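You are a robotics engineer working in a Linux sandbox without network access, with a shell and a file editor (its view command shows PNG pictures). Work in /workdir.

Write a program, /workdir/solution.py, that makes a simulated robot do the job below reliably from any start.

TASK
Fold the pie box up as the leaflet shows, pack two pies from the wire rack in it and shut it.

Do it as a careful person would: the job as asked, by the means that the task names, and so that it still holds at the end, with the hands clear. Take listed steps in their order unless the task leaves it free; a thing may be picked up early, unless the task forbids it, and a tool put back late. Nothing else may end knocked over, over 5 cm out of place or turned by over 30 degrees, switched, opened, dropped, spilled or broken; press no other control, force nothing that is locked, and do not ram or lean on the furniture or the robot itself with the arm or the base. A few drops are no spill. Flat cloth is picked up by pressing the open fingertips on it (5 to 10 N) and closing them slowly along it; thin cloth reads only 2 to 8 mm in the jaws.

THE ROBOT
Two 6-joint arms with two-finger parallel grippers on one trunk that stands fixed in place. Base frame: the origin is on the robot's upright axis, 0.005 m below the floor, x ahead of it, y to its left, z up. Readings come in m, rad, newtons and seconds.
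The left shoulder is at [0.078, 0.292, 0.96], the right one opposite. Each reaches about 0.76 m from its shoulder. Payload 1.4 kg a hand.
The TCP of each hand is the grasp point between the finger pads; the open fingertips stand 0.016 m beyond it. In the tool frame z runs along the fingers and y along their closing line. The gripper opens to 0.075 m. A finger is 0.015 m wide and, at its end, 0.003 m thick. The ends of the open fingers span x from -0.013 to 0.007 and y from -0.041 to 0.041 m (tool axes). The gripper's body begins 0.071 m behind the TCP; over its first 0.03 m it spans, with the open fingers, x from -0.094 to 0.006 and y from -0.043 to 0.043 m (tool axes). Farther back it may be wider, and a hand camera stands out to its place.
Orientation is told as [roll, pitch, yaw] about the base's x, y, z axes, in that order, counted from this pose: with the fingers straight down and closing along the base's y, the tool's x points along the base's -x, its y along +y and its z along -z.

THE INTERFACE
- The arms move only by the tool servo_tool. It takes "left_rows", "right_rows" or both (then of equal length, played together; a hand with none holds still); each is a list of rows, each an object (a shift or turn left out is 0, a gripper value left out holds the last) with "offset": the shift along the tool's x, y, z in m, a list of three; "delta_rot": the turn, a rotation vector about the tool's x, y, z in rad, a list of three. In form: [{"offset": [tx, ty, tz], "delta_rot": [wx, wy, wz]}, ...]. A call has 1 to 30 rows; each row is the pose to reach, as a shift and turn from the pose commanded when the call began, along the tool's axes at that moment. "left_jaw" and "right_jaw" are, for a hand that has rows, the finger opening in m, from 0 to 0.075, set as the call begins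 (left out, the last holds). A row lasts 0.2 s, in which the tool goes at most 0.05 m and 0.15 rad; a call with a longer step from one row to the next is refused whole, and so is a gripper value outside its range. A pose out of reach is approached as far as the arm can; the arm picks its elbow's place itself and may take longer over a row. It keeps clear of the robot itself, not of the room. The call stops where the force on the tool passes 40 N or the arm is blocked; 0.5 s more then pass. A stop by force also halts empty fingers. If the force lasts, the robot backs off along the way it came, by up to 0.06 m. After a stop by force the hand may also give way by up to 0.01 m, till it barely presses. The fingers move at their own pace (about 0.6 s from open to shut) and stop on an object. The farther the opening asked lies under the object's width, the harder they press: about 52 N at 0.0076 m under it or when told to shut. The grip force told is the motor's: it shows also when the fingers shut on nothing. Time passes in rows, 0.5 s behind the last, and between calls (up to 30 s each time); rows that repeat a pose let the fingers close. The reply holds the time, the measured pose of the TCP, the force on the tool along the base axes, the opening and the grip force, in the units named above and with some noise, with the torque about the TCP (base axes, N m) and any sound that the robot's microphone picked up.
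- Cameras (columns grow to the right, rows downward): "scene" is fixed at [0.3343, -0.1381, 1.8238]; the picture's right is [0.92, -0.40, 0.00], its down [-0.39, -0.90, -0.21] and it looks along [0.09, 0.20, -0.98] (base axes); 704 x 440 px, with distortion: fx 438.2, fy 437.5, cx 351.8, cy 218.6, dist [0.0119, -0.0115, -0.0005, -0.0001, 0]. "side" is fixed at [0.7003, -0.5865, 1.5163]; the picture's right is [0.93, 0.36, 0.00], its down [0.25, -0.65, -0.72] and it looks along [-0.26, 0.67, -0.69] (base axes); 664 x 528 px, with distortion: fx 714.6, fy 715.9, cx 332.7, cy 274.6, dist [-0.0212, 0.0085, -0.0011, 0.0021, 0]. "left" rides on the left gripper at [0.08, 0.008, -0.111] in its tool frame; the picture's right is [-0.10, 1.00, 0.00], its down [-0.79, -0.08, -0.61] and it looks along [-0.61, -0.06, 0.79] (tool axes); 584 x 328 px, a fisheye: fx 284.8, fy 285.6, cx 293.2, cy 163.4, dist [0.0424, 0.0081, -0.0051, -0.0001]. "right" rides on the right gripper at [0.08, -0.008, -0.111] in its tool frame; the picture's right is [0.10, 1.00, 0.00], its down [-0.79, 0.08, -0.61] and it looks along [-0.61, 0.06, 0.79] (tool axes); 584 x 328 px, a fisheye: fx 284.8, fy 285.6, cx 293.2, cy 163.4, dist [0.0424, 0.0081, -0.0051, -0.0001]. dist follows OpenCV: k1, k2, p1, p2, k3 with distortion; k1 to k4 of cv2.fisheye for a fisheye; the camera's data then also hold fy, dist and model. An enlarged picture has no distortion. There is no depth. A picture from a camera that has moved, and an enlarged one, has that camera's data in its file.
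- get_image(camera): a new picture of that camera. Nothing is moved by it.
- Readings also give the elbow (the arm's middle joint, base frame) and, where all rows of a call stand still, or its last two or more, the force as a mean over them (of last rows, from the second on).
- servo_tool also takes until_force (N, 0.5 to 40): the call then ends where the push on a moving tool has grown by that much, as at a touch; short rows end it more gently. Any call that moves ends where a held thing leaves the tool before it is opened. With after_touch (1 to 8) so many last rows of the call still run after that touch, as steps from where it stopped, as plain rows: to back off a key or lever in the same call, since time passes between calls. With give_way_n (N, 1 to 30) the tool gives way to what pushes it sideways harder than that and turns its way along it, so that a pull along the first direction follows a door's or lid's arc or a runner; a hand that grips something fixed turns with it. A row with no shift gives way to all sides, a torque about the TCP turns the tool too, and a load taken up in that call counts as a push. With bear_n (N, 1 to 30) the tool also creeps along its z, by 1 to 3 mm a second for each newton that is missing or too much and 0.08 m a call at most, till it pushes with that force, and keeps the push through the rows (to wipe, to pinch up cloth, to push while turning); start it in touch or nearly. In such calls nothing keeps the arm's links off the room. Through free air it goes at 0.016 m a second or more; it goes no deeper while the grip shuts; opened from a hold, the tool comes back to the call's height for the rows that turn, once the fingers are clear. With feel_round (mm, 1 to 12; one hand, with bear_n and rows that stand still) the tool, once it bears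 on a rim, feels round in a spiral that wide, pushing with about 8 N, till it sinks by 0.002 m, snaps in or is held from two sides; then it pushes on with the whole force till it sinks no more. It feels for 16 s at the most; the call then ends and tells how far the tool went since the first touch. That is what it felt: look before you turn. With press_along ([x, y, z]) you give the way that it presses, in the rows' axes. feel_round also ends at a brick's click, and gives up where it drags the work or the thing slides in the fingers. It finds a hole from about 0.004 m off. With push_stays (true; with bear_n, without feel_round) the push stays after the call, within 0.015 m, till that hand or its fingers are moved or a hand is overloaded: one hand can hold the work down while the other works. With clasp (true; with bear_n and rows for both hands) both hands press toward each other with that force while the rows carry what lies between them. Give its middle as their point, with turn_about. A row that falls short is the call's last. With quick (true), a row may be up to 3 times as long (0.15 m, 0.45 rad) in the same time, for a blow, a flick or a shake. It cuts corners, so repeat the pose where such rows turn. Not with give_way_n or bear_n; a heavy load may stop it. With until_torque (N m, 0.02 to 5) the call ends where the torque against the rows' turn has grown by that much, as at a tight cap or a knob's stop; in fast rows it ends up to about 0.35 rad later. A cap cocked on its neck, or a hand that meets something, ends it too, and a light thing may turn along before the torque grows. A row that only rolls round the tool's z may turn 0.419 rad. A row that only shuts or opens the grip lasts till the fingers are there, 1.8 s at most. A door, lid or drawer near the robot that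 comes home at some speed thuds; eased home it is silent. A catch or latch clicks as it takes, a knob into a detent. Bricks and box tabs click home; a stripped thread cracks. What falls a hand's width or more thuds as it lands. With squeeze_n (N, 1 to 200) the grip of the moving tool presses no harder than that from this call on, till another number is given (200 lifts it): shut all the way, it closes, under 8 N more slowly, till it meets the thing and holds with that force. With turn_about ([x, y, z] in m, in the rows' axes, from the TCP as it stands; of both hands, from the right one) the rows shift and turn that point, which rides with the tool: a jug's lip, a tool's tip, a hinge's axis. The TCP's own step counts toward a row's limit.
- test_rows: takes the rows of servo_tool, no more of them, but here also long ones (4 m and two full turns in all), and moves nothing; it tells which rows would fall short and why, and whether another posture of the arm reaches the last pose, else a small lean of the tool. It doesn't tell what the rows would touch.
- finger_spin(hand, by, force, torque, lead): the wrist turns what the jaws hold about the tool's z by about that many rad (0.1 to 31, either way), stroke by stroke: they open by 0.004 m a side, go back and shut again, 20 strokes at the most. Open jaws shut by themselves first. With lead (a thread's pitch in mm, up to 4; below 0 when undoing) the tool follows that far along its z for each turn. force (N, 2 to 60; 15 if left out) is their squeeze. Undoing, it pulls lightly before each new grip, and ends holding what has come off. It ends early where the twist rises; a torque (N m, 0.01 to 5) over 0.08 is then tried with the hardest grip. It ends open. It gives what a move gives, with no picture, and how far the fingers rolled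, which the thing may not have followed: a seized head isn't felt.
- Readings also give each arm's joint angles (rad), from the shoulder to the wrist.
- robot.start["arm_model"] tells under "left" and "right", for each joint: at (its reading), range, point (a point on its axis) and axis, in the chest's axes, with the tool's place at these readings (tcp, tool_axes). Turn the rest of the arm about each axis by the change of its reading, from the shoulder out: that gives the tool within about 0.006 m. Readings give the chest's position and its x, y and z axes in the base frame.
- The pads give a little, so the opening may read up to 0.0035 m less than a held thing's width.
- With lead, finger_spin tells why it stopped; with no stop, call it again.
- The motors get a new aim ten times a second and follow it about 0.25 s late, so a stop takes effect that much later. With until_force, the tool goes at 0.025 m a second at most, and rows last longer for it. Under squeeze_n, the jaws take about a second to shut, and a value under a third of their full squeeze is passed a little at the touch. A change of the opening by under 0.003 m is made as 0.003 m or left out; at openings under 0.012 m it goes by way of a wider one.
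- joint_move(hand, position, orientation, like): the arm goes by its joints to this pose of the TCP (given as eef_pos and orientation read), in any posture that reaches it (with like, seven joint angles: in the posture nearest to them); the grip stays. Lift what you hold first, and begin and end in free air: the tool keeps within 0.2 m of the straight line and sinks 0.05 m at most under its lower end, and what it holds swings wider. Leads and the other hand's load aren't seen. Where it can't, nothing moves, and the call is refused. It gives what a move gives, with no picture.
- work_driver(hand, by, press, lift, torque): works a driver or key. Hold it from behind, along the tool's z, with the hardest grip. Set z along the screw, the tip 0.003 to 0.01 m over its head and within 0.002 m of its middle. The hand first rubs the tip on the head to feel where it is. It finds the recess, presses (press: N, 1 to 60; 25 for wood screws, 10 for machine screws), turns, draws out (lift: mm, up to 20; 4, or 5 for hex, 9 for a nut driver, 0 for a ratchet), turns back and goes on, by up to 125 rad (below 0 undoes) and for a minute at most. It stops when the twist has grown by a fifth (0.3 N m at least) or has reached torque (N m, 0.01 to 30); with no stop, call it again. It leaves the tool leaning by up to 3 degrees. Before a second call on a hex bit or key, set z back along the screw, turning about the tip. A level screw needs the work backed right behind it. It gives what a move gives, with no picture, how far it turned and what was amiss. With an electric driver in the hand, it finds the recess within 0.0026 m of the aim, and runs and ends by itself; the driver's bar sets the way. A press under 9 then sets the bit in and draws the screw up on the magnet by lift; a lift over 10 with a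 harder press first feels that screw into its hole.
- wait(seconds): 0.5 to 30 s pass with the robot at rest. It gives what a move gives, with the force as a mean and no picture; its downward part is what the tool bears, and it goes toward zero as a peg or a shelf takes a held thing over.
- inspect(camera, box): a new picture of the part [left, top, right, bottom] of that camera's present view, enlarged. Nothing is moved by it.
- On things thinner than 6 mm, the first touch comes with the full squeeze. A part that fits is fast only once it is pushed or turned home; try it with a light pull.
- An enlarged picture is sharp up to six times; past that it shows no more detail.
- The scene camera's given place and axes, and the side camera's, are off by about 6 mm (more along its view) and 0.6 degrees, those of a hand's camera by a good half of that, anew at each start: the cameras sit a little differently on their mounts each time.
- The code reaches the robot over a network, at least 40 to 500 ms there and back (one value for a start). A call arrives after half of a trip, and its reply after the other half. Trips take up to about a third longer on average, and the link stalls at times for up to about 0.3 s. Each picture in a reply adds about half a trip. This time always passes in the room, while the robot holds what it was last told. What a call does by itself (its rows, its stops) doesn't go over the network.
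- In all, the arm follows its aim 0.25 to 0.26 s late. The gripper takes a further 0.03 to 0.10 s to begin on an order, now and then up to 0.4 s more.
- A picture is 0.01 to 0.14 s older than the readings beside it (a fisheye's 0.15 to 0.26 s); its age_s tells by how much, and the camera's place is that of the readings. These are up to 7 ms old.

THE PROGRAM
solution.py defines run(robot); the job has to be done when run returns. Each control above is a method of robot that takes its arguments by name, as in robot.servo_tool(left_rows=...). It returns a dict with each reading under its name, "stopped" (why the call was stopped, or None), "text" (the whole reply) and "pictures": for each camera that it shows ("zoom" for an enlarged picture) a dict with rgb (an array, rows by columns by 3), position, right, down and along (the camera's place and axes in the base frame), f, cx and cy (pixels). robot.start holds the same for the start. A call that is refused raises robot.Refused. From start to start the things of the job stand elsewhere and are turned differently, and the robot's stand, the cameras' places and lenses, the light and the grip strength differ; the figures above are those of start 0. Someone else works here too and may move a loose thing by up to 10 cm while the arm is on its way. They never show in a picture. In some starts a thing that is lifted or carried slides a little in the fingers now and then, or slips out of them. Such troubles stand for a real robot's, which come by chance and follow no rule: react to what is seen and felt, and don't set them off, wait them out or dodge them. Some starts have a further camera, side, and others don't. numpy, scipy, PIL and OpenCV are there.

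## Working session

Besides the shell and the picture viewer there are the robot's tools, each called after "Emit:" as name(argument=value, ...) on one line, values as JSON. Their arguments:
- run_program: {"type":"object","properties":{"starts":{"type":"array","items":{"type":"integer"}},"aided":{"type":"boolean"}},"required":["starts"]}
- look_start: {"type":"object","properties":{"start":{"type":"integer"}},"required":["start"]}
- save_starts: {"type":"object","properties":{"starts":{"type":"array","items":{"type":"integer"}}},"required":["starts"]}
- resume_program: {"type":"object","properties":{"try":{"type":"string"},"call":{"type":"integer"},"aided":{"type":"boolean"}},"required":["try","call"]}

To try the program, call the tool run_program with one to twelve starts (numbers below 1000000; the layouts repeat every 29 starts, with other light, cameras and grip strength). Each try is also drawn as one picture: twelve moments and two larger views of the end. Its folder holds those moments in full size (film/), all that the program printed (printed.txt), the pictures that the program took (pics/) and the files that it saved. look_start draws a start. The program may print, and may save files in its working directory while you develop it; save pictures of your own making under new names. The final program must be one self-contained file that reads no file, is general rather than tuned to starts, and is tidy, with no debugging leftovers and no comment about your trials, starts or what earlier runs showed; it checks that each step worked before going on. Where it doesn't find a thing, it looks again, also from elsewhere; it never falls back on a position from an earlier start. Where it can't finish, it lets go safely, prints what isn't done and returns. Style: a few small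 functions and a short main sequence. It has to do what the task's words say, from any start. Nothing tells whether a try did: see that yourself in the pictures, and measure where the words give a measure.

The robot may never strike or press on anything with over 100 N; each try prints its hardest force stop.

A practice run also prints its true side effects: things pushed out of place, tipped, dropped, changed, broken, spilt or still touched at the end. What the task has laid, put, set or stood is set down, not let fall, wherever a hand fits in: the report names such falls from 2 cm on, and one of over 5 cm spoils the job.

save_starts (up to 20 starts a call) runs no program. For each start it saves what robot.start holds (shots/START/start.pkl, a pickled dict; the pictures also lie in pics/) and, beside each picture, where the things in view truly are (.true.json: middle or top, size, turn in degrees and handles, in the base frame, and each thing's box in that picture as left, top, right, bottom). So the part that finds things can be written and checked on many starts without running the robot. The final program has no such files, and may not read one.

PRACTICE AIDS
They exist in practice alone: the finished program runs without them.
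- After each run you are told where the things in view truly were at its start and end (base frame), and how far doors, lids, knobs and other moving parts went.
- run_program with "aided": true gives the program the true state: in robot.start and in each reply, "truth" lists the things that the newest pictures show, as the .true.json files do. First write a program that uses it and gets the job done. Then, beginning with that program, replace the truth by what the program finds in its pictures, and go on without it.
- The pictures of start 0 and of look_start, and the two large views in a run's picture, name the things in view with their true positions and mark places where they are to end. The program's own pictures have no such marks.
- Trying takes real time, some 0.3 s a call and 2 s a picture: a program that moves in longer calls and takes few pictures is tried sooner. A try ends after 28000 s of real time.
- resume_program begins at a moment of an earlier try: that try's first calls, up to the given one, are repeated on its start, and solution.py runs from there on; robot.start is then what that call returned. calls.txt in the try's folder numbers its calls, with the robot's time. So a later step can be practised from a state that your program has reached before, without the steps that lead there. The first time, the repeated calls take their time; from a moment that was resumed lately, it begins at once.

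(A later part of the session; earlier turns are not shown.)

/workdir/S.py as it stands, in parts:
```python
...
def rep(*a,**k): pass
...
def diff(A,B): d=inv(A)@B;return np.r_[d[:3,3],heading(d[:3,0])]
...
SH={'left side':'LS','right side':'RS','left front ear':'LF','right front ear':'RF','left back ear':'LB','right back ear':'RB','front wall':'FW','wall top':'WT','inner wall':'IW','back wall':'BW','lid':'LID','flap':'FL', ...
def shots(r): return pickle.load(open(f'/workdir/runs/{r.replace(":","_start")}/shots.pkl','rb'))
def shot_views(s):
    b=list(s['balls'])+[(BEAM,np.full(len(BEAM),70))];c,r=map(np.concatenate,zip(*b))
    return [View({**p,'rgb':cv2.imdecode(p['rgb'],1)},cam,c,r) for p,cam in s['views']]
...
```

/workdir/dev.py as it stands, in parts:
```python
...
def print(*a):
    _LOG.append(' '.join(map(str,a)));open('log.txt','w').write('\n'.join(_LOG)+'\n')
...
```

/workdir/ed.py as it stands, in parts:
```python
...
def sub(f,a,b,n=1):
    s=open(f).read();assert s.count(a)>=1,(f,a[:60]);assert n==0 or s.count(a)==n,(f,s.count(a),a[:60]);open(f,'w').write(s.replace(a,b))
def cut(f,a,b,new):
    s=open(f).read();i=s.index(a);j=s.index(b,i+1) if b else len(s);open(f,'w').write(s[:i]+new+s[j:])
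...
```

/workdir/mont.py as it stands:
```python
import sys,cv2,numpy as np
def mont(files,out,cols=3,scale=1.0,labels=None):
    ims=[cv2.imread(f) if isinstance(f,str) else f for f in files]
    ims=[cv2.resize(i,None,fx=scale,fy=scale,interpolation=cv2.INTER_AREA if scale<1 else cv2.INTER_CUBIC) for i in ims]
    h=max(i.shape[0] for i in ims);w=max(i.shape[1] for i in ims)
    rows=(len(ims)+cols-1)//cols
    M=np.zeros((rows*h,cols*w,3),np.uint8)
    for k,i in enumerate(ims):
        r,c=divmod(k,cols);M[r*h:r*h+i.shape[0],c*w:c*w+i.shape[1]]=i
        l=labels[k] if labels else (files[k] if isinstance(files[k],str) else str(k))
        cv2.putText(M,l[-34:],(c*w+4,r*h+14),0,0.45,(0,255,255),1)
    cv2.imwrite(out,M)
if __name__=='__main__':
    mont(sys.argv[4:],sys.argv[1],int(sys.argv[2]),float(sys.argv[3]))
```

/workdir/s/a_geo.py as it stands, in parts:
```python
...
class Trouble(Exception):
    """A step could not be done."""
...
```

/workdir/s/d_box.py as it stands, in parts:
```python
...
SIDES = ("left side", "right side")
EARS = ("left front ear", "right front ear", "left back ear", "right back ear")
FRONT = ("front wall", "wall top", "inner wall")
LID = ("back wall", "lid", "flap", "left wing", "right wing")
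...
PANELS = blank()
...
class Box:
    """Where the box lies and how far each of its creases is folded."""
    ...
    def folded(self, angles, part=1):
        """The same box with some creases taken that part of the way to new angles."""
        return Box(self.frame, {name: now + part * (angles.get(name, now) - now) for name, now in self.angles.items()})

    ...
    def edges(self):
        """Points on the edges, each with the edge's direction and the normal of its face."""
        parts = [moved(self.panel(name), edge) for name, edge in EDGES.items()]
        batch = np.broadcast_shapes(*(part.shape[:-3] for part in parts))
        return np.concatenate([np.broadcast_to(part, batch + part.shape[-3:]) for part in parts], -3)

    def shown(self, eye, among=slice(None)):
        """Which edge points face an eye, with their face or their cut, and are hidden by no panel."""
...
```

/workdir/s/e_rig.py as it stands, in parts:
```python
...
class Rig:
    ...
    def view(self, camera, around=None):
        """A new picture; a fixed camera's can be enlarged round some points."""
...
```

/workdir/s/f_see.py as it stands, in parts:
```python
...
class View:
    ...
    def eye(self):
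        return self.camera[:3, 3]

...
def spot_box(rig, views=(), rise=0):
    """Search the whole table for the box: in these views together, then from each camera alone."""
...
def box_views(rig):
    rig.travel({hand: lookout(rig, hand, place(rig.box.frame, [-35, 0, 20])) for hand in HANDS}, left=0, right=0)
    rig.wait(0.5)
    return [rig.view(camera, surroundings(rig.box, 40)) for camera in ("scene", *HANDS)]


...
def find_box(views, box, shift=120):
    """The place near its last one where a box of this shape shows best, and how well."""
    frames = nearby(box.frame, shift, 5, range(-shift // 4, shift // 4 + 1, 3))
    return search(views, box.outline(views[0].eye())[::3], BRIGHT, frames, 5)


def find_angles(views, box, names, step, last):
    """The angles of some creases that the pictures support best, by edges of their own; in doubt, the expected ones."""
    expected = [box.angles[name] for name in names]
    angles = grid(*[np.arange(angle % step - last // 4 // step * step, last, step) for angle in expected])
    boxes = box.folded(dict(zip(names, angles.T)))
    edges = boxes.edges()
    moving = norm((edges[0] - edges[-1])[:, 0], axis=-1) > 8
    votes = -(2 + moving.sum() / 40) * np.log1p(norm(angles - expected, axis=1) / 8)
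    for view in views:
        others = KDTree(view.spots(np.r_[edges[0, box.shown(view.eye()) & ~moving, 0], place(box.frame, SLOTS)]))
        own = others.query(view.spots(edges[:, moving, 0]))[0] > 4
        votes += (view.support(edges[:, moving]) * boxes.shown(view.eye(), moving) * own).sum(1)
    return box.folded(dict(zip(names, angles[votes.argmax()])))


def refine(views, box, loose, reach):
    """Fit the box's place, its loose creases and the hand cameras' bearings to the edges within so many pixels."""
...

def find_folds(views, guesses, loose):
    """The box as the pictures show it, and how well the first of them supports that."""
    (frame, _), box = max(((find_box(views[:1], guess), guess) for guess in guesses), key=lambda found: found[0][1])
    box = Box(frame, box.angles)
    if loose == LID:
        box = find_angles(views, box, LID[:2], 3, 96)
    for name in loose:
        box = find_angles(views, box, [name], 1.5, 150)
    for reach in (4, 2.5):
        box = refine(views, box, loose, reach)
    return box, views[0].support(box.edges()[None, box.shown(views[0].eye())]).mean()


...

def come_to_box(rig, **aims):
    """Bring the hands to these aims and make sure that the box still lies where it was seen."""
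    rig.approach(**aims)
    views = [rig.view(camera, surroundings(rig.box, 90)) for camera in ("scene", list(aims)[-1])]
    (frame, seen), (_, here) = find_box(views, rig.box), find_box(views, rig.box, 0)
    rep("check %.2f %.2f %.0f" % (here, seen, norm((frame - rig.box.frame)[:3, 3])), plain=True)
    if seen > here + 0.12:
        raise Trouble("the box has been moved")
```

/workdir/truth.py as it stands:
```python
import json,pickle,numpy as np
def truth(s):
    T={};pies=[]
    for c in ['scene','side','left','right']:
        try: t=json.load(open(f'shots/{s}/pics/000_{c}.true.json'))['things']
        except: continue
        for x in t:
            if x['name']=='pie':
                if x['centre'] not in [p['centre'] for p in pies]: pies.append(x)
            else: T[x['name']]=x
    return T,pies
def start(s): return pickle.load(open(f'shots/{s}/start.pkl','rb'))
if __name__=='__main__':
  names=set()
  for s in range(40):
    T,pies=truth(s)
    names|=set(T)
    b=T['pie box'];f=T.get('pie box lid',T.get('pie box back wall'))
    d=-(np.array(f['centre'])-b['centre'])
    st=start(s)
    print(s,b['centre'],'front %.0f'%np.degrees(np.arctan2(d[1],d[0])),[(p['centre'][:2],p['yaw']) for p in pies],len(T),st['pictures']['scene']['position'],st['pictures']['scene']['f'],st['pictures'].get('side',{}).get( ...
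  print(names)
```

```bash
cd /workdir && cat s/h_pies.py s/i_main.py; cat dev.py t_job.py build.py lg.sh
```

```text
# ---------------------------------------------------------------- packing

PITCHES = (0, 10, -10, 20, -20, 30, 40)


def pie_grip(frame, width, pitch, flip):
    return drawn_back(fingers(frame, (0, 0, 8), 0, width, pitch, flip), -13.5)


def picking_cost(rig, pie):
    plans = either(rig, lambda *way: [pie_grip(pie, 75, *way), raised(pie_grip(pie, 75, *way), 60)], PITCHES, FLIPS,
                   touching=("rack", 0, 1), dislike=upright)
    return plans[0].cost if plans else np.inf


def slide_rack(rig, goal):
    drag(rig, rig.rack, goal, grid([-84, -45, 0, 45, 84], range(-50, 51, 25), [2.5]), (0, 40, 72), ("rack",))
    rig.rack, rig.pies = goal, [goal @ inv(rig.rack) @ pie for pie in rig.pies]


def pull_rack(rig):
    """Draw the rack toward the arms until they reach its pies."""
    shifts = grid(range(-280, 1, 20), range(-160, 261, 20), [0])
    paths = pose(at=np.multiply.outer(np.linspace(0, 1, 6), shifts)) @ rig.rack
    outline = rim(oblong(*RACK), 15)[:, 0]
    gaps = room(rig, paths, outline, outline, rig.box.solids() + rig.obstacles(["rack", 0, 1]))
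    shifts = shifts[gaps.min(0) >= min(gaps[0, 0], 20)]
    costs = [max(picking_cost(rig, pose(at=shift) @ pie) for pie in rig.pies) + norm(shift) / 300 for shift in shifts]
    yield min(costs)
    slide_rack(rig, pose(at=shifts[np.argmin(costs)]) @ rig.rack)


def rack_is_home(rig):
    return norm((rig.rack - rig.rack_home)[:3, 3]) < 40 and abs(rig.rack_home[:, 0] @ rig.rack[:, 0]) > cos(22)


def return_rack(rig):
    """Slide the rack back, stopping a finger's width short: at home it may be out of reach or stand on a mat."""
    yield 0
    short = pose(at=20 * unit((rig.rack - rig.rack_home)[:3, 3]))
    slide_rack(rig, short @ rig.rack_home @ pose(rz(180 * (rig.rack_home[:, 0] @ rig.rack[:, 0] < 0))))


def pack_pie(rig):
    """Take the nearer loose pie and set it down along a free side of the box."""
    index = np.argmin([norm(pie[:2, 3]) for pie in rig.pies])
    pie, side = rig.pies[index], -np.sign(rig.packed[0][1, 3]) if rig.packed else 1

    def bed(spin):
        return rig.box.frame @ pose(rz(spin), [-5, 33 * side, 9.5])

    def aims(spin, *way):
        take, put = pie_grip(pie, 75, *way), pie_grip(bed(spin), 58, *way)
        over = [raised(aim, put.tool[2, 3] + 70 - aim.tool[2, 3]) for aim in (take, put)]
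        return [take, *(put._replace(tool=tool) for tool in between(over[0].tool, over[1].tool, 6)), put]
    cost, plan = best([either(rig, aims, (90, -90), PITCHES, FLIPS, touching=("rack", index),
                              dislike=lambda spin, *way: upright(*way))])
    yield cost
    hand, (take, *over, put) = plan.hand, plan.aims
    come_to_box(rig, **{hand: over[0]._replace(width=75)})
    found, seen = find_pie(rig.view(hand), patch(pie, 30) + [0, 0, 5])
    askew, across, along = (inv(pie) @ found)[[0, 0, 1], [1, 3, 3]]
    rep("hover %.2f %.2f %.0f %.0f" % (seen, askew, across, along), plain=True)
    if seen < 0.45 or abs(askew) > 0.25 or max(abs(across), abs(along)) > 24:
        raise Trouble("the pie has been moved")
    take = pie_grip(pie @ pose(at=[across, 0, 0]), 75, *plan.way[1:])
    rig.move(hand, raised(take, 10), step=10)
    rig.move(hand, take, step=3)
    rig.grip(hand, 0, squeeze=4)
    rig.wait(1.5)
    rep("pie %.1f" % rig.reply[hand + "_grasp_force"], hand, snap=True)
    rig.carrying = True
    for aims, step in ((over[:1], 12), (over + over[-1:], 20), ([raised(put, 10)], 10), ([put], 3)):
        if not 35 < rig.arms[hand].jaw < 55:
            raise Trouble("the pie is not in the jaws")
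        rig.move(hand, *aims, step=step)
    rig.carrying = False
    rep("set", hand, snap=True)
    rig.grip(hand, 58)
    rig.move(hand, over[-1], step=10)
    rig.packed.append(inv(rig.box.frame) @ bed(plan.way[0]))
    del rig.pies[index]


# ---------------------------------------------------------------- the job

HANDY = np.array([385, 150, -85])      # x, y and heading at which both arms reach all of the box


def room(rig, frames, outline, feet, solids):
    """For each frame, how far a thing's outline there stays from other things, and its feet from the table's edge."""
    return np.minimum(clearance(place(frames, outline), 0, solids), place(inv(rig.brink) @ frames, feet)[..., 0].min(-1))


def spot_of(box):
    return np.r_[box.frame[:2, 3], (heading(box.frame[:, 0]) + 180) % 360 - 180]


def frame_at(rig, spots):
    return pose(rz(spots[..., 2]), spots * [1, 1, 0] + [0, 0, rig.box.frame[2, 3]])


def free_spots(rig):
    """Places (x, y, heading) to which the box can be slid, the handiest first."""
    here = spot_of(rig.box)
    spots = grid(range(310, 511, 25), range(-90, 311, 40), range(-121, -24, 12) if standing_sides(rig.box) else here[2:])
    spots = spots[norm((spots - here) * [1, 1, 3], axis=1) > 16]
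    paths = frame_at(rig, np.linspace(here, spots, 12))
    outline, solids = Box(pose(), rig.box.angles).edges()[::8, 0], [COLUMN, *rig.obstacles()]
    gaps = room(rig, paths, outline, grid([-69, 69], [-82, 82], [0]), solids)
    lying = grid([-180 * (rig.box.angles["back wall"] < 15), 150 * (rig.box.angles["front wall"] < 15)], [0], [0])
    spots = spots[(gaps.min(0) >= min(gaps[0, 0], 5) - 3) & (np.minimum(gaps[-1], room(rig, paths[-1], outline, lying, solids)) > 12)]
    return spots[np.argsort(norm((spots - HANDY) / [35, 70, 16], axis=1) + norm((spots - here) / [100, 150, 40], axis=1))]


def easy_spot(rig, step, args):
    """Where the arms can do a step with ease; the box stays where it is unless that is much worse."""
    def cost(frame):
        trial = copy(rig)
        trial.box = Box(frame, rig.box.angles)
        with suppress(Trouble):
            return next(step(trial, *args))
        return np.inf
    least, goal, enough = cost(rig.box.frame) - 1.5, spot_of(rig.box), 1.5
    for spot in free_spots(rig) if least > enough else []:
        there = cost(frame_at(rig, spot))
        if there < least:
            least, goal = there, spot
        enough += 0.04 * (there < np.inf)
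        if least < enough:
            break
    rep("way %.1f %s" % (least, goal if goal.dtype == int else None), plain=True)
    return goal


def slide_box(rig, goal):
    """Bring the box to a spot, in legs that an arm can do in one grip."""
    for _ in range(8):
        here = spot_of(rig.box)
        way = (goal - here) * [1, 1, bool(standing_sides(rig.box))]
        if norm(way * [1, 1, 3]) < 15:
            return
        if standing_sides(rig.box):
            list(shift_box(rig, frame_at(rig, here + way / np.ceil(norm(way / [190, 190, 65])))))
        else:
            middle = rig.box.frame @ pose(at=[-45, 0, 0])
            drag(rig, middle, pose(at=way) @ middle, grid([-45, 0, 45, 85], [-45, 0, 45], [0]))
            rig.box = Box(pose(at=way) @ rig.box.frame, rig.box.angles)
        look_at_box(rig)


def attempt(rig, done, step, *args, tries=4, needed=True, looks=(look_at_box,)):
    """Repeat a step, looking again each time, until it is done. A step yields its cost before it moves anything."""
    reason = "it did not stay as it should"
    for _ in range(tries):
        if done():
            return
        try:
            rep("== %s %s" % (step.__name__, args), plain=True)
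            slide_box(rig, easy_spot(rig, step, args))
            list(step(rig, *args))
        except Trouble as trouble:
            rep("TROUBLE %s" % trouble, *HANDS, trouble=True)
            reason = trouble
            rig.let_go()
        for look in looks:
            look(rig)
    if needed and not done():
        raise Trouble(reason)


def past(rig, name, angle):
    return lambda: rig.box.angles[name] > angle


def raise_sides(rig):
    for name in sorted(SIDES, key=lambda side: rig.box.hinge(side)[0, 3]):
        attempt(rig, past(rig, name, 74), crease, name, tries=12)
        attempt(rig, past(rig, name, 85), crease, name, tries=2, needed=False)


def fold_ears(rig):
    for name in EARS:
        attempt(rig, past(rig, name, 85), fold_in, name, tries=5)


def close_front(rig):
    def rolled():
        return rig.clicks > 1 or rig.box.angles["front wall"] > 78 and sum(rig.box.angles[name] for name in FRONT) > 235
    attempt(rig, past(rig, "front wall", 15), tip_box, "front wall", 55)
    for last in (False, False, True):
        for name in () if rolled() else SIDES:
            attempt(rig, past(rig, name, 86), square_side, name, tries=1, needed=False)
        attempt(rig, rolled, roll_front, tries=1, needed=last)
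    attempt(rig, lambda: rig.loose == LID, press_tabs)


def raise_lid(rig):
    attempt(rig, past(rig, "back wall", 28), tip_box, "back wall", 84)
    for name in WINGS:
        attempt(rig, past(rig, name, 84), fold_in, name, tries=5)
        attempt(rig, past(rig, name, 89), fold_in, name, tries=1, needed=False)
    attempt(rig, past(rig, "flap", 42), fold_flap)


def pack_pies(rig):
    looks = (look_at_box, look_at_pies)
    look_at_pies(rig)
    for count in (1, 2):
        attempt(rig, lambda: all(picking_cost(rig, pie) < 2.5 for pie in rig.pies), pull_rack, needed=False, looks=looks)
        attempt(rig, lambda: len(rig.packed) >= count, pack_pie, tries=6, looks=looks)
    attempt(rig, lambda: rack_is_home(rig), return_rack, tries=3, needed=False, looks=(look_at_box, look_at_rack))


def close_lid(rig):
    def shut():
        return rig.box.angles["back wall"] + rig.box.angles["lid"] > 172
    for count in range(5):
        attempt(rig, shut, shut_lid, tries=1, needed=count == 4)
        if shut():
            return
        for name in SIDES * (count > 0):
            attempt(rig, shut, square_side, name, tries=1, needed=False)
        for name in WINGS * (count == 2):
            attempt(rig, past(rig, name, 90), fold_in, name, tries=1, needed=False)
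        attempt(rig, past(rig, "flap", 35), fold_flap, needed=False)


def job(rig):
    for stage in (raise_sides, fold_ears, close_front, raise_lid, pack_pies, close_lid):
        stage(rig)
import pickle,time,re,traceback,base64,zlib
np.set_printoptions(precision=1,suppress=True,linewidth=200)
_LOG=[];_print=print
def print(*a):
    _LOG.append(' '.join(map(str,a)));open('log.txt','w').write('\n'.join(_LOG)+'\n')
SH={'left side':'LS','right side':'RS','left front ear':'LF','right front ear':'RF','left back ear':'LB','right back ear':'RB','front wall':'FW','wall top':'WT','inner wall':'IW','back wall':'BW','lid':'LID','flap':'FL','left wing':'LW','right wing':'RW'}
TN={'flap':' lid flap','left wing':' left lid wing','right wing':' right lid wing','base':''}
CEN={'base':(0,0),'back wall':(-94.7,0),'front wall':(94.8,0),'lid':(-184.2,0),'left side':(0,-107.2),'right side':(0,107.2)}
class D: ang={};told={};B=None;G=None;ims=[];rig=None;pies=[];tilt=0;calls=0;shots=[];ck={};plan='';T={};troubles=0;rack=None;snaps=[]
def upd(r):
    T={t['name']:t for t in r.get('truth',[])};nm=lambda k:'pie box'+TN.get(k,' '+k)
    D.pies=[t for t in r.get('truth',[]) if t['name']=='pie'] or D.pies;D.rack=T.get('wire rack',D.rack)
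    D.ang.update({k:T[nm(k)]['now'] for k in SH if nm(k) in T})
    D.T={**D.T,**T} if 'time' not in r else T;T=D.T
    if 'pie box' in T:
        b=T['pie box'];D.tilt=b['tilt'];m=Box(pose(),D.ang);n=[k for k in CEN if nm(k) in T]
        a=np.array([complex(*place(m.panel(k),[*CEN[k],0])[:2]) for k in n]);c=np.array([complex(*T[nm(k)]['centre'][:2]) for k in n])*1000
        y0=heading(D.B[:3,0]) if D.B is not None else 0;q=np.exp(1j*np.radians((b['yaw']-y0)%180-90+y0))
        q=np.sum((c-c.mean())*np.conj(a-a.mean()))+q*2000*(D.B is not None);q/=abs(q)+1e-9;o=c.mean()-q*a.mean()
        D.B=pose(rz(np.degrees(np.angle(q))),[o.real,o.imag,(b['centre'][2]+sum(b['foot_top_z']))/3*1000])
class Proxy:
    def __init__(s,robot,start): s.r=robot;s.start=start;s.Refused=robot.Refused
    def __getattr__(s,n):
        def f(**k):
            r=getattr(s.r,n)(**k);D.calls+=1;upd(r)
            ex=[l for l in r['text'].split('\n') if re.search('click|sound|heard|thud|stopped|reach',l)]
            if ex: print('NOTE c%d'%D.calls,[e[:170] for e in ex])
            return r
        return f
def note(*a): pass
SNAP=[0,0,{}];f0=lambda v:' '.join('%d'%round(x) for x in v)
def rep(label='',*hs,plain=False,**k):
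    o=label;rig=D.rig
    if o.startswith('plan'): D.plan=re.sub(r'np\.\w+|[\'()]','',o);return
    if o.startswith('=='): rig.wait(.5);o+=' ck%d'%D.calls;checkpoint(rig)
    if o=='look':
        b=k['box'];o+=' %.2f'%k['seen']
        if D.G is not None:
            d=inv(D.G@D.B)@b.frame;o+=' err(%s)'%' '.join([f0([*d[:2,3],heading(d[:3,0])])]+['%s%.0f>%.0f'%(SH[n],v,b.angles[n]) for n,v in D.ang.items() if abs(v-b.angles[n])>4])
        else: o+=' '+' '.join('%s%.0f'%(SH[n],b.angles[n]) for n in SH if abs(b.angles[n]-rig.seen.angles[n])>3)
    if o.startswith('check'):
        a,b,c=map(float,o.split()[1:]);o=D.plan+(' '+o)*(b-a>.04 or a<.35);D.plan=''
    if not plain:
        o+=' c%d'%D.calls
        if D.G is not None:
            d=inv(rig.box.frame)@D.G@D.B;ch={k:v for k,v in D.ang.items() if abs(v-D.told.get(k,0))>1.9};D.told.update(ch)
            o+=' [%s] %.0f/%.0f |'%(f0(d[:3,3]),heading(d[:3,0]),D.tilt)+' '.join('%s%.0f'%(SH[k],v) for k,v in ch.items())
        for h in hs: a=rig.arms[h];R=rig.box.frame[:3,:3].T;o+=' |e[%s] w%.0f P[%s]'%(f0(R@(place(a.now(),[0,0,16])-place(a.true(a.goal),[0,0,16]))),a.jaw,f0(R@np.linalg.lstsq(a.strain(a.joints,np.eye(3)[:,None],[0,0,14]).T,a.load+a.goal-a.joints,rcond=None)[0]))
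    print(o)
    if k.get('trouble'):
        snap(label[:30]);D.troubles+=1
        if D.troubles>5: raise RuntimeError('enough')
    if k.get('snap') and SNAP[0]:
        SNAP[1]+=1
        if SNAP[1]%SNAP[0]==0: snap(label,**SNAP[2])
def snap(label='',cam='side',p=(-20,0,40),half=150):
    rig=copy(D.rig);rig.mounts={**rig.mounts,'side':pose()};cam=cam if cam in rig.robot.start['pictures'] else 'scene';im=rig.view(cam,None if cam in HANDS else place(rig.box.frame,p)+grid([-half,half],[0],[0]).tolist()+0 if 0 else place(rig.box.frame,p)+half*np.r_[np.eye(3),-np.eye(3)]).picture['rgb']
    im=cv2.resize(im[...,::-1],None,fx=400/im.shape[1],fy=400/im.shape[1],interpolation=cv2.INTER_AREA);im=cv2.copyMakeBorder(im,0,400,0,0,0)[:316].copy()
    cv2.putText(im,label+' c%d'%D.calls,(3,13),0,0.4,(0,255,255),1);D.ims.append(im)
    L=D.ims+[0*im]*(-len(D.ims)%4 if len(D.ims)>4 else 0);cv2.imwrite('snaps.jpg',np.vstack([np.hstack(L[i:i+4]) for i in range(0,len(L),4)]))
def pack(v): return {**v.picture,'rgb':cv2.imencode('.jpg',v.picture['rgb'],[1,97,7,0x111111])[1]},v.camera
def checkpoint(rig):
    st={k:v for k,v in rig.robot.start.items() if k not in('pictures','truth')}
    st['pictures']={c:{**p,'rgb':p['rgb'].shape} for c,p in rig.robot.start['pictures'].items()}
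    D.ck[round(rig.reply['time'],1)]=pickle.dumps(dict(start=st,arms={h:vars(a) for h,a in rig.arms.items()},box=vars(rig.box),seen=vars(rig.seen),D={k:getattr(D,k) for k in('ang','B','G','calls')},
        rig={k:v for k,v in vars(rig).items() if k not in('robot','arms','box','reply','seen')}))
_views,_look=box_views,look_at_box
def box_views(rig):
    V=_views(rig)
    if D.G is not None:
        T=D.G@D.B;T[2,3]=rig.box.frame[2,3]
        D.shots.append(dict(views=[pack(v) for v in V],balls=[a.balls(a.joints,a.jaw) for a in rig.arms.values()],guess=vars(rig.box).copy(),true=(T,dict(D.ang)),tilt=D.tilt,call=D.calls))
    return V
def setup(robot):
    t=robot.start.get('time',0)
    if t==0:
        upd(robot.start);rig=D.rig=Rig(Proxy(robot,robot.start))
        if int(robot.start['left_eef_pos'][1]*1e4)%2: rig.mounts.pop('side',None);print('no side')
        survey(rig)
        if D.B is not None: D.G=rig.box.frame@inv(D.B)
        look_at_box(rig);return rig
    CK=pickle.loads(zlib.decompress(base64.b64decode(STATES)));q=np.array(robot.start['left_joint angles'])[JOINTS]
    c=min((pickle.loads(c) for tt,c in CK if abs(tt-t)<3),key=lambda c:norm(c['arms']['left']['joints']-q))
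    for p in c['start']['pictures'].values(): p['rgb']=np.zeros(p['rgb'],np.uint8)
    rig=D.rig=Rig(Proxy(robot,c['start']));vars(rig).update(c['rig']);vars(rig.box).update(c['box']);rig.seen=Box(c['seen']['frame'],c['seen']['angles'])
    for h,a in rig.arms.items(): vars(a).update(c['arms'][h])
    for k,v in c['D'].items(): setattr(D,k,v)
    rig.read(robot.start);rep('resume');return rig
def run(robot):
    try: main(robot)
    except Exception as e: print('EXC',repr(e),[(f.name,f.lineno) for f in traceback.extract_tb(e.__traceback__)])
    pickle.dump(D.ck,open('ck.pkl','wb'));pickle.dump(D.shots,open('shots.pkl','wb'))
    with suppress(Exception): print('END',[(f0(place(inv(D.B),np.array(p['centre'])*1000)),p['tilt']) for p in D.pies],' '.join('%s%.0f'%(SH[k],v) for k,v in D.ang.items()));D.rig.approach();snap('end',half=130)
def main(robot):
    rig=setup(robot)
    for stage in (raise_sides, fold_ears, close_front, raise_lid, pack_pies): stage(rig)
    SNAP[0]=5;close_lid(rig)
# usage: build.py [run_startN:call ...]  -> embeds those checkpoints
import sys,glob,pickle,zlib,base64
src=''.join(open(f).read() for f in sorted(glob.glob('s/[a-y]_*.py'))+['dev.py','t.py'])
CK=[]
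for a in sys.argv[1:]:
    r,s,c=a.split(':');K=pickle.load(open(f'runs/{r}_start{s}/ck.pkl','rb'));m=[(t,k) for t,k in K.items() if pickle.loads(k)['D']['calls']==int(c)];assert m,a;CK+=m
    print(a,m[0][0],[l[:60] for l in open(f'runs/{r}_start{s}/calls.txt') if l.split()[0].strip(':.')==c])
src+=f"\nSTATES={base64.b64encode(zlib.compress(pickle.dumps(CK)))!r}\n"
open('solution.py','w').write(src);compile(src,'s','exec')
import symtable,builtins
def undefined(t,G):
    return [(t.get_name(),s.get_name()) for s in t.get_symbols() if s.is_global() and s.is_referenced() and s.get_name() not in G]+[u for c in t.get_children() for u in undefined(c,G)]
T=symtable.symtable(src,'s','exec');u=undefined(T,{s.get_name() for s in T.get_symbols() if s.is_assigned() or s.is_imported()}|set(dir(builtins)));assert not u,u
# usage: lg.sh RUN START [from-regex]
f=runs/$1_start$2/log.txt
awk -v p="${3:-.}" '$0~p{f=1} f' $f | grep -v '^force\|^over\|^way.*None' | sed 's/ \[0 0 0\] -\?0\/0 |/ |/; s/-0\//0\//; s/| |/|/; s/the commanded pose is now the measured.*//; s/\.0,/,/g' | cut -c1-${W:-150} | awk '/^==/{printf "\n%s ",$0;next}{printf "%s; ",$0}'; echo
```

```bash
cd /workdir && cat trk.py S.py ed.py; cat dry.py
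```

```text
from S import *
def test(r,idx=None):
    last=None;E=[];Q=[]
    for i,s in enumerate(shots(r)):
        if s['tilt']>5: break
        T,A=s['true'];g=Box(**s['guess']);prev=last;last=Box(T,A)
        if idx is not None and i not in idx: continue
        V=shot_views(s);V=[V[0]]+V[-2:]
        locked=A['wall top']>85 and A['inner wall']>80 and A['front wall']>85
        if locked: g=g.folded(dict.fromkeys(FRONT+SIDES+EARS,90))
        b,q=find_folds(V,[g]+([Box(g.frame,prev.angles)] if prev else []),LID if locked else list(PANELS)[1:])
        d=diff(T,b.frame)[[0,1,3]];E.append(d);Q.append(q)
        bad=' '.join('%s%.0f>%.0f'%(SH[k],A[k],b.angles[k]) for k in A if abs(A[k]-b.angles[k])>(2 if k in SIDES else 4))
        if bad or abs(d).max()>2: print(r,i,np.round(d,1),'%.2f'%q,bad,flush=True)
    print(r,len(E),'mean',np.mean(E,0),'max',np.abs(E).max(0),'q %.2f'%min(Q),flush=True)
    return V,b
if __name__=='__main__':
    for r in sys.argv[1:]: test(r)
import glob,time,pickle,json,sys,os
os.environ.setdefault('OMP_NUM_THREADS','1');os.environ.setdefault('OPENBLAS_NUM_THREADS','1')
from truth import truth,start
from mont import mont
def rep(*a,**k): pass
def note(*a,**k): pass
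for f in sorted(glob.glob('/workdir/s/[a-z]_*.py')): exec(compile(open(f).read(),f,'exec'))
np.set_printoptions(precision=2,suppress=True,linewidth=200)
LOC={'pie box':(0,0),'pie box back wall':(-94.7,0),'pie box front wall':(94.8,0),'pie box lid':(-184.2,0),'pie box lid flap':(-269.1,0),'pie box wall top':(123.7,0),'pie box left side':(0,-107.2),'pie box right side':(0,107.2),'pie box left lid wing':(-187.2,-96.2),'pie box right lid wing':(-187.2,96.2),'pie box left back ear':(-94.2,-107.1),'pie box right back ear':(-94.2,107.1),'pie box left front ear':(95.1,-106.8),'pie box right front ear':(95.1,106.8),'pie box inner wall':(151.8,0)}
def flatbox(T):
    n=[k for k in LOC if k in T]
    a=np.array([complex(*LOC[k]) for k in n]);b=np.array([complex(*T[k]['centre'][:2]) for k in n])*1000
    r=np.sum((b-b.mean())*np.conj(a-a.mean()));r/=abs(r);o=b.mean()-r*a.mean()
    return pose(rz(np.degrees(np.angle(r))),[o.real,o.imag,(T['pie box']['centre'][2]+sum(T['pie box']['foot_top_z']))/3*1000])
def truebox(s): return flatbox(truth(s)[0])
def diff(A,B): d=inv(A)@B;return np.r_[d[:3,3],heading(d[:3,0])]
def loadpic(f):
    c=json.load(open(f.replace('.png','.json')));c['rgb']=cv2.imread(f)[...,::-1].copy();return c
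class R0:
    def __init__(s,st): s.start=st

def sviews(s,fix=True):
    st=start(s);rig=Rig(R0(st));rig.read(st)
    b=[a.balls(a.joints,a.jaw) for a in rig.arms.values()]+[(BEAM,np.full(len(BEAM),70))]
    c,r=map(np.concatenate,zip(*b))
    return [View(st['pictures'][k],camera_pose(st['pictures'][k]),c,r) for k in('scene','side')]
def plan_img(V,z,S=4.2):
    X,Y=np.meshgrid(np.arange(920,20,-S),np.arange(720,-600,-S),indexing='ij');P=np.stack([X,Y,0*X+z],-1)
    im=None
    for v in V:
        i=sample(v.shade,v.spots(P))[...,:3];im=i if im is None else np.where(np.isnan(im),i,im)
    im=np.exp(im);im=np.nan_to_num(im*150/np.nanmedian(im[...,0])).clip(0,255).astype(np.uint8)[...,::-1].copy()
    return im,lambda p:np.int32(np.stack([(720-p[...,1])/S,(920-p[...,0])/S],-1))
def out(s,r='058'): return pickle.load(open(f'runs/{r}_start{s}/out.pkl','rb'))
def mkview(rig,pic,cam,J={}):
    for h,j in J.items(): rig.arms[h].joints=j
    b=[a.balls(a.joints,a.jaw) for a in rig.arms.values()]+[(BEAM,np.full(len(BEAM),70))]
    a=rig.arms.get(cam)
    return View(pic,a.camera(a.joints,a.slack,a.error) if a else rig.mounts[cam]@camera_pose(pic),*map(np.concatenate,zip(*b)))
def mktours(rig,o):
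    T=[]
    for h,(P,J,Sl) in zip(HANDS,o['tours']):
        rig.arms[h].jaw=0
        T.append((np.array([mkview(rig,p,h,{**o['J'],h:j}) for p,j in zip(P,J)]),J,Sl))
    return T
def draw(v,box=None,m=None,k=1):
    im=v.picture['rgb'][...,::-1].copy();im[np.isnan(v.shade[...,0])]//=2;im=cv2.resize(im,None,fx=k,fy=k)
    if box is not None:
        e=box.edges()
        for p in v.spots(e[box.shown(v.camera[:3,3]),0]): cv2.circle(im,np.int32((p+.5)*k),k-1,(0,0,255),-1)
    if m is not None:
        for p in m.spots: cv2.circle(im,np.int32((p+.5)*k),k-1,(255,0,0),-1)
    return im
def dryrig(s):
    f=f'/workdir/v/dry{s}.pkl'
    if not os.path.exists(f):
        V=sviews(s);F=truebox(s);b=find_brink(V,F)[0];pickle.dump((b,find_leaflet(V,F,b)[0]),open(f,'wb'))
    F=truebox(s);T,pies=truth(s);rig=Rig(R0(start(s)));rig.box=Box(F);rig.brink,rig.leaflet=pickle.load(open(f,'rb'))
    rig.pies=[pose(rz(p['yaw']),[*np.array(p['centre'][:2])*1000,F[2,3]+20]) for p in pies];d=(rig.pies[1]-rig.pies[0])[:3,3]
    rig.rack=pose(rz(heading(d)),rig.pies[0][:3,3]+d/2-[0,0,10])
    for a in rig.arms.values(): a.error[9:12]=np.random.default_rng(s).normal(0,.04,3)
    return rig
SH={'left side':'LS','right side':'RS','left front ear':'LF','right front ear':'RF','left back ear':'LB','right back ear':'RB','front wall':'FW','wall top':'WT','inner wall':'IW','back wall':'BW','lid':'LID','flap':'FL','left wing':'LW','right wing':'RW'}
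def shots(r): return pickle.load(open(f'/workdir/runs/{r.replace(":","_start")}/shots.pkl','rb'))
def shot_views(s):
    b=list(s['balls'])+[(BEAM,np.full(len(BEAM),70))];c,r=map(np.concatenate,zip(*b))
    return [View({**p,'rgb':cv2.imdecode(p['rgb'],1)},cam,c,r) for p,cam in s['views']]
def angs(a): return ' '.join('%s%.0f'%(SH[k],v) for k,v in a.items() if k in SH and abs(v)>2)
def sheet(ims,H=420):
    ims=[cv2.resize(i,None,fx=H/i.shape[0],fy=H/i.shape[0],interpolation=cv2.INTER_AREA) for i in ims]
    rows=[np.hstack(ims[i:i+2]) for i in range(0,len(ims),2)];w=max(r.shape[1] for r in rows)
    return np.vstack([cv2.copyMakeBorder(r,0,0,0,w-r.shape[1],0) for r in rows])
def ckrig(a):
    r,s,c=a.split(':');K=pickle.load(open(f'/workdir/runs/{r}_start{s}/ck.pkl','rb'))
    c=[k for k in map(pickle.loads,K.values()) if k['D']['calls']==int(c)][0]
    for p in c['start']['pictures'].values(): p['rgb']=np.zeros(p['rgb'],np.uint8)
    rig=Rig(R0(c['start']));vars(rig).update(c['rig']);rig.box=Box(**c['box']);rig.seen=Box(**c['seen'])
    for h,a in rig.arms.items(): vars(a).update(c['arms'][h])
    rig.D=c['D'];return rig
# tiny editing helpers (dev only)
def sub(f,a,b,n=1):
    s=open(f).read();assert s.count(a)>=1,(f,a[:60]);assert n==0 or s.count(a)==n,(f,s.count(a),a[:60]);open(f,'w').write(s.replace(a,b))
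def cut(f,a,b,new):
    s=open(f).read();i=s.index(a);j=s.index(b,i+1) if b else len(s);open(f,'w').write(s[:i]+new+s[j:])
A,B,C,D,E,F,G,H,I=['s/'+n+'.py' for n in 'a_geo b_arm c_cam d_box e_rig f_see g_fold h_pies i_main'.split()]
# dry run with an ideal robot: checks planning and placement over layouts
import S
from S import *
from multiprocessing import Pool
import warnings,traceback;warnings.simplefilter('ignore')
def one(s):
    log=[];t0=time.time();rig=dryrig(s)
    def play(tracks,loads={},**o):
        for h,t in tracks.items():
            a=rig.arms[h];a.goal=a.joints=a.order=t[-1];a.jaw=o.get(h+'_jaw',a.jaw/1000)*1000
            if o.get('squeeze_n',200)<20: a.jaw=44
    rig.take=lambda h:0;rig.clicks=2;rig.play=play;rig.wait=lambda s:0
    for a in rig.arms.values(): a.error[9:12]=np.random.default_rng(s).normal(0,.04,3)
    def rep(t='',*a,**k):
        if t.startswith('=='): log.append(' '+t[3:7]+''.join(w[0].upper() for w in re.findall('[a-z]+',t[t.index('('):])))
        if t.startswith('way'): log.append(re.sub(r'\.? +',',',t[4:].replace(' None','').replace('.]',']')) if 'None' not in t or float(t.split()[1])>2 else '')
        if t.startswith('plan') and 'array' in t: log.append('{'+re.sub(r'array|[ \'()]|left|right|\.0?(?=,)|plan','',t)+'}')
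        if t.startswith('TROUBLE'): log.append('!'+','.join(f.name for f in traceback.extract_tb(sys.exc_info()[2])[1:])+str(spot_of(rig.box).round()))
    S.rep=rep;S.look_at_box=S.look_at_pies=S.look_at_rack=lambda r:0;S.attempt.__kwdefaults__['looks']=();S.come_to_box=lambda r,**a:r.approach(**a);rig.view=lambda *a:0;rig.rack_home=rig.rack
    S.find_pie=lambda v,P:(min(rig.pies,key=lambda p:norm(p[:3,3]-P.mean(0))),1)
    def pr(r):
        P,R=list(r.pies),r.rack;yield from PR(r);r.pies=[p if r.box.holds(p) else r.rack@inv(R)@p for p in P]
    def cr(r,n):
        yield from CR(r,n)
        r.box=r.box.folded({n:{0:13,13:38,38:70,70:87.5}[r.box.angles[n]]})
    try: job(rig)
    except Trouble as e: log.append(' FAIL:%s'%str(e).replace(' ','_'))
    return f"{s} t{time.time()-t0:.0f} br{heading(rig.brink[:,0]):.0f}:"+re.sub(r' [a-zA-Z_]+(?= |$)','',''.join(log))
PR=pull_rack
for r in Pool(2).imap(one,eval(sys.argv[1])): print(r,flush=True)
```

```bash
cd /workdir && ls runs/*/shots.pkl | xargs ls -la | awk '$5>1000000{print $9}' | sed 's/runs\///; s/_start/:/; s/\/shots.pkl//' | tr '\n' ' '; cat > x.py <<'E'
from S import *
from multiprocessing import Pool
def test(r):
    last=None;O=[]
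    for i,s in enumerate(shots(r)):
        if s['tilt']>5: break
        T,A=s['true'];g=Box(**s['guess']);prev=last;last=Box(T,A)
        if not prev: continue
        V=shot_views({**s,'views':s['views'][:1]})
        (f1,q1),(f2,q2)=find_box(V,g),find_box(V,Box(g.frame,prev.angles))
        d1,d2=[max(abs(A[k]-b.angles[k]) for k in A) for b in(g,prev)]
        O.append((r,i,q1,q2,d1,d2,norm(diff(T,f1)[:2]),norm(diff(T,f2)[:2]),max(A,key=lambda k:abs(g.angles[k]-prev.angles[k]))))
    return O
O=sum(Pool(2).map(test,sys.argv[1:]),[]);pickle.dump(O,open('v/guess.pkl','wb'))
for o in O:
    if abs(o[4]-o[5])>15 and (o[4]>o[5] or o[3]>o[2]+.005): print('%s#%d q %.2f %.2f d %.0f %.0f e %.0f %.0f %s'%o)
E
time python3 x.py $(ls runs/0{68,71}*/shots.pkl | sed 's/runs\///; s/_start/:/; s/\/shots.pkl//')
```

```text
059:1 059:12 059:3 059:5 060:1 060:12 060:3 060:5 062:27 062:32 062:44 062:5 062:53 066:12 066:31 066:53 068:12 068:31 068:34 068:42 068:53 068:55 069:34 070:34 071:12 071:31 071:34 071:42 071:53 071:55 071:60 071:64 073:12 
Still running in the background as job /tmp/bash_jobs.1000/54eb55cc7d95 (pid 13476).
```

```bash
ps aux | grep x.py | head; cat /tmp/bash_jobs.1000/54eb55cc7d95/stdout | tail -40; cat /tmp/bash_jobs.1000/54eb55cc7d95/stderr
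```

```text
agent    13649  0.0  0.0   4320  2648 ?        S    12:14   0:00 grep x.py
071:12#32 q 0.45 0.44 d 137 104 e 48 3 lid
071:12#33 q 0.58 0.61 d 52 1 e 3 2 flap
071:12#34 q 0.51 0.45 d 50 7 e 2 6 flap
071:12#35 q 0.55 0.64 d 77 0 e 2 2 flap
071:12#39 q 0.48 0.50 d 138 13 e 35 1 flap
071:12#43 q 0.52 0.47 d 138 5 e 25 1 flap
071:12#44 q 0.53 0.60 d 59 1 e 2 1 flap
071:12#45 q 0.61 0.58 d 53 1 e 3 1 flap
071:12#47 q 0.46 0.42 d 137 5 e 26 6 flap
071:31#14 q 0.64 0.66 d 22 48 e 2 1 right side
071:31#27 q 0.56 0.57 d 9 30 e 2 2 back wall
071:31#40 q 0.53 0.62 d 63 1 e 2 2 right wing
071:31#41 q 0.53 0.58 d 64 4 e 2 1 right wing
071:31#42 q 0.61 0.67 d 63 1 e 3 3 right wing
071:31#43 q 0.56 0.71 d 61 0 e 2 1 right wing
071:31#44 q 0.50 0.48 d 90 12 e 9 11 flap
071:31#45 q 0.50 0.50 d 85 10 e 4 11 flap
071:31#46 q 0.56 0.65 d 85 4 e 1 2 flap
071:31#47 q 0.43 0.65 d 96 1 e 27 1 flap
071:31#48 q 0.49 0.65 d 96 0 e 4 2 flap
071:31#49 q 0.65 0.68 d 92 1 e 2 1 flap
071:31#52 q 0.54 0.45 d 91 8 e 9 10 flap
071:34#4 q 0.71 0.72 d 13 36 e 2 0 left side
071:34#11 q 0.75 0.80 d 17 42 e 0 1 right side
071:42#4 q 0.77 0.78 d 8 31 e 0 1 left side
071:42#9 q 0.71 0.77 d 4 20 e 2 1 right side
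071:42#24 q 0.50 0.63 d 9 30 e 2 1 back wall
071:53#7 q 0.87 0.88 d 4 21 e 1 2 right side
071:53#29 q 0.68 0.69 d 5 76 e 2 1 right wing
071:53#33 q 0.66 0.74 d 25 1 e 2 2 right wing
071:53#35 q 0.69 0.73 d 17 0 e 3 2 right wing
071:53#40 q 0.68 0.71 d 17 0 e 2 2 right wing
071:60#11 q 0.59 0.60 d 8 33 e 2 2 right side
071:60#16 q 0.73 0.73 d 32 5 e 0 1 right front ear
071:60#20 q 0.72 0.73 d 27 0 e 1 1 right front ear
071:60#23 q 0.75 0.77 d 22 0 e 2 1 right front ear
071:60#28 q 0.62 0.63 d 99 19 e 3 2 inner wall
071:60#32 q 0.55 0.58 d 99 42 e 1 2 inner wall
071:60#33 q 0.76 0.82 d 38 0 e 0 2 wall top
071:64#12 q 0.64 0.65 d 22 46 e 3 2 right side

real	16m29.570s
user	22m52.075s
sys	1m7.163s
```

```bash
cd /workdir && python3 - <<'E'
from ed import *
cut(F,'def find_folds','def come_to_box','''def find_folds(views, box, loose):
    """The box as the pictures show it, beginning with a guess, and the support of each of them at each edge point."""
    views = [copy(view) for view in views]
    box = Box(find_box(views[:1], box)[0], box.angles)
    if loose == LID:
        box = find_angles(views, box, LID[:2], 3, 96)
    for name in loose:
        box = find_angles(views, box, [name], 1.5, 150)
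    for reach in (4, 2.5):
        box = refine(views, box, loose, reach)
    return box, [view.support(box.edges()[None, box.shown(view.eye())])[0] for view in views]


def look_at_box(rig):
    """Find the box again after a step: as expected, unless the pictures fit its state before the step clearly better."""
    for _ in range(4):
        before, views = rig.box.frame, box_views(rig)
        new, old = (find_folds(views, Box(before, guess.angles), rig.loose) for guess in (rig.box, rig.seen))
        box, support = old if sum(map(sum, old[1])) > sum(map(sum, new[1])) + 15 else new
        seen = support[0].mean() > 0.22
        rep("look" + " OLD" * (box is old[0]), box=box, seen=support[0].mean())
        rig.box = box if seen else spot_box(rig)
        if seen and norm((box.frame - before)[:3, 3]) < 30:
            rig.seen = box
            return
    raise Trouble("the box can't be made out")


''')
sub(F,'-(2 + moving.sum() / 40)','-(3.5 + moving.sum() / 40)')
E
cat > trk.py <<'E'
from S import *
from multiprocessing import Pool
def test(a):
    r,*idx=a.split('#');idx=eval(idx[0]) if idx else None
    last=None;O=[]
    for i,s in enumerate(shots(r)):
        if s['tilt']>5: break
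        T,A=s['true'];g=Box(**s['guess']);prev=last or g;last=Box(T,A)
        if idx is not None and i not in idx: continue
        t=time.time();V=shot_views(s);V=[V[0]]+V[-2:]
        locked=A['wall top']>85 and A['inner wall']>80 and A['front wall']>85
        if locked: g,prev=(x.folded(dict.fromkeys(FRONT+SIDES+EARS[:2],90)) for x in(g,prev))
        o='%s#%d'%(r,i)
        for x in g,prev:
            b,q=find_folds(V,Box(g.frame,x.angles),LID if locked else list(PANELS)[1:])
            o+=' |%.0f e%.0f '%(sum(map(sum,q)),norm(diff(T,b.frame)[:2]))+' '.join('%s%.0f>%.0f'%(SH[k],A[k],b.angles[k]) for k in A if abs(A[k]-b.angles[k])>(3 if k in SIDES else 5))
        O.append(o+' t%.0f'%(time.time()-t))
    return O
if __name__=='__main__':
    for O in Pool(2).imap(test,sys.argv[1:]): print('\n'.join(O),flush=True)
E
time python3 trk.py '071:12#[32,33,34,39,43,47]' '071:31#[40,44,45,47,52]' '071:53#[29,33,35,40]' '071:60#[11,16,20,23,28]' '068:12#[15]' '068:34#[11]'
```

```text
071:12#32 |97 e48 BW50>88 LID44>90 FL-47>90 |368 e2 FL-47>5 t20
071:12#33 |340 e2 FL-47>2 |348 e2 FL-47>-37 t18
071:12#34 |324 e2 FL-48>29 |328 e2 FL-48>-37 t14
071:12#39 |158 e35 BW51>63 FL-48>91 |398 e2 FL-48>-8 t17
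071:12#43 |194 e24 BW51>81 LID50>21 FL-48>12 |389 e2 FL-48>-15 t18
071:12#47 |184 e26 BW51>58 LID50>56 FL-47>88 |326 e6 FL-47>-14 t26
071:31#40 |342 e2 RW90>153 |337 e1  t20
071:31#44 |164 e9 BW50>62 LID52>87 FL-0>91 LW88>80 |241 e9 FL-0>-8 LW88>101 RW90>127 t17
071:31#45 |203 e1 BW39>75 LID52>96 FL6>83 LW88>77 RW88>81 |177 e11 RB96>89 LID52>59 FL6>-30 RW88>93 t16
071:31#47 |98 e27 BW40>48 LID52>82 FL6>105 |338 e1 RW88>115 t14
071:31#52 |189 e9 LID53>94 FL-1>60 LW88>82 |232 e9 FL-1>-7 LW88>102 RW90>128 t16
071:53#29 |426 e1  |437 e1  t20
071:53#33 |403 e2  |408 e1  t21
071:53#35 |402 e1  |409 e1  t25
071:53#40 |424 e2 RW90>115 |426 e2  t16
071:60#11 |408 e1  |408 e1  t9
071:60#16 |432 e1  |430 e1  t12
071:60#20 |426 e1 RF58>78 |420 e1  t15
071:60#23 |427 e1 RF58>80 |429 e1  t12
071:60#28 |443 e1 FW99>122 WT1>83 IW1>109 |476 e1  t9
068:12#15 |471 e1  |446 e0 LB92>-13 t9
068:34#11 |465 e0  |450 e0 LF92>-1 t8
real	2m59.902s
user	4m1.022s
sys	0m13.830s
```

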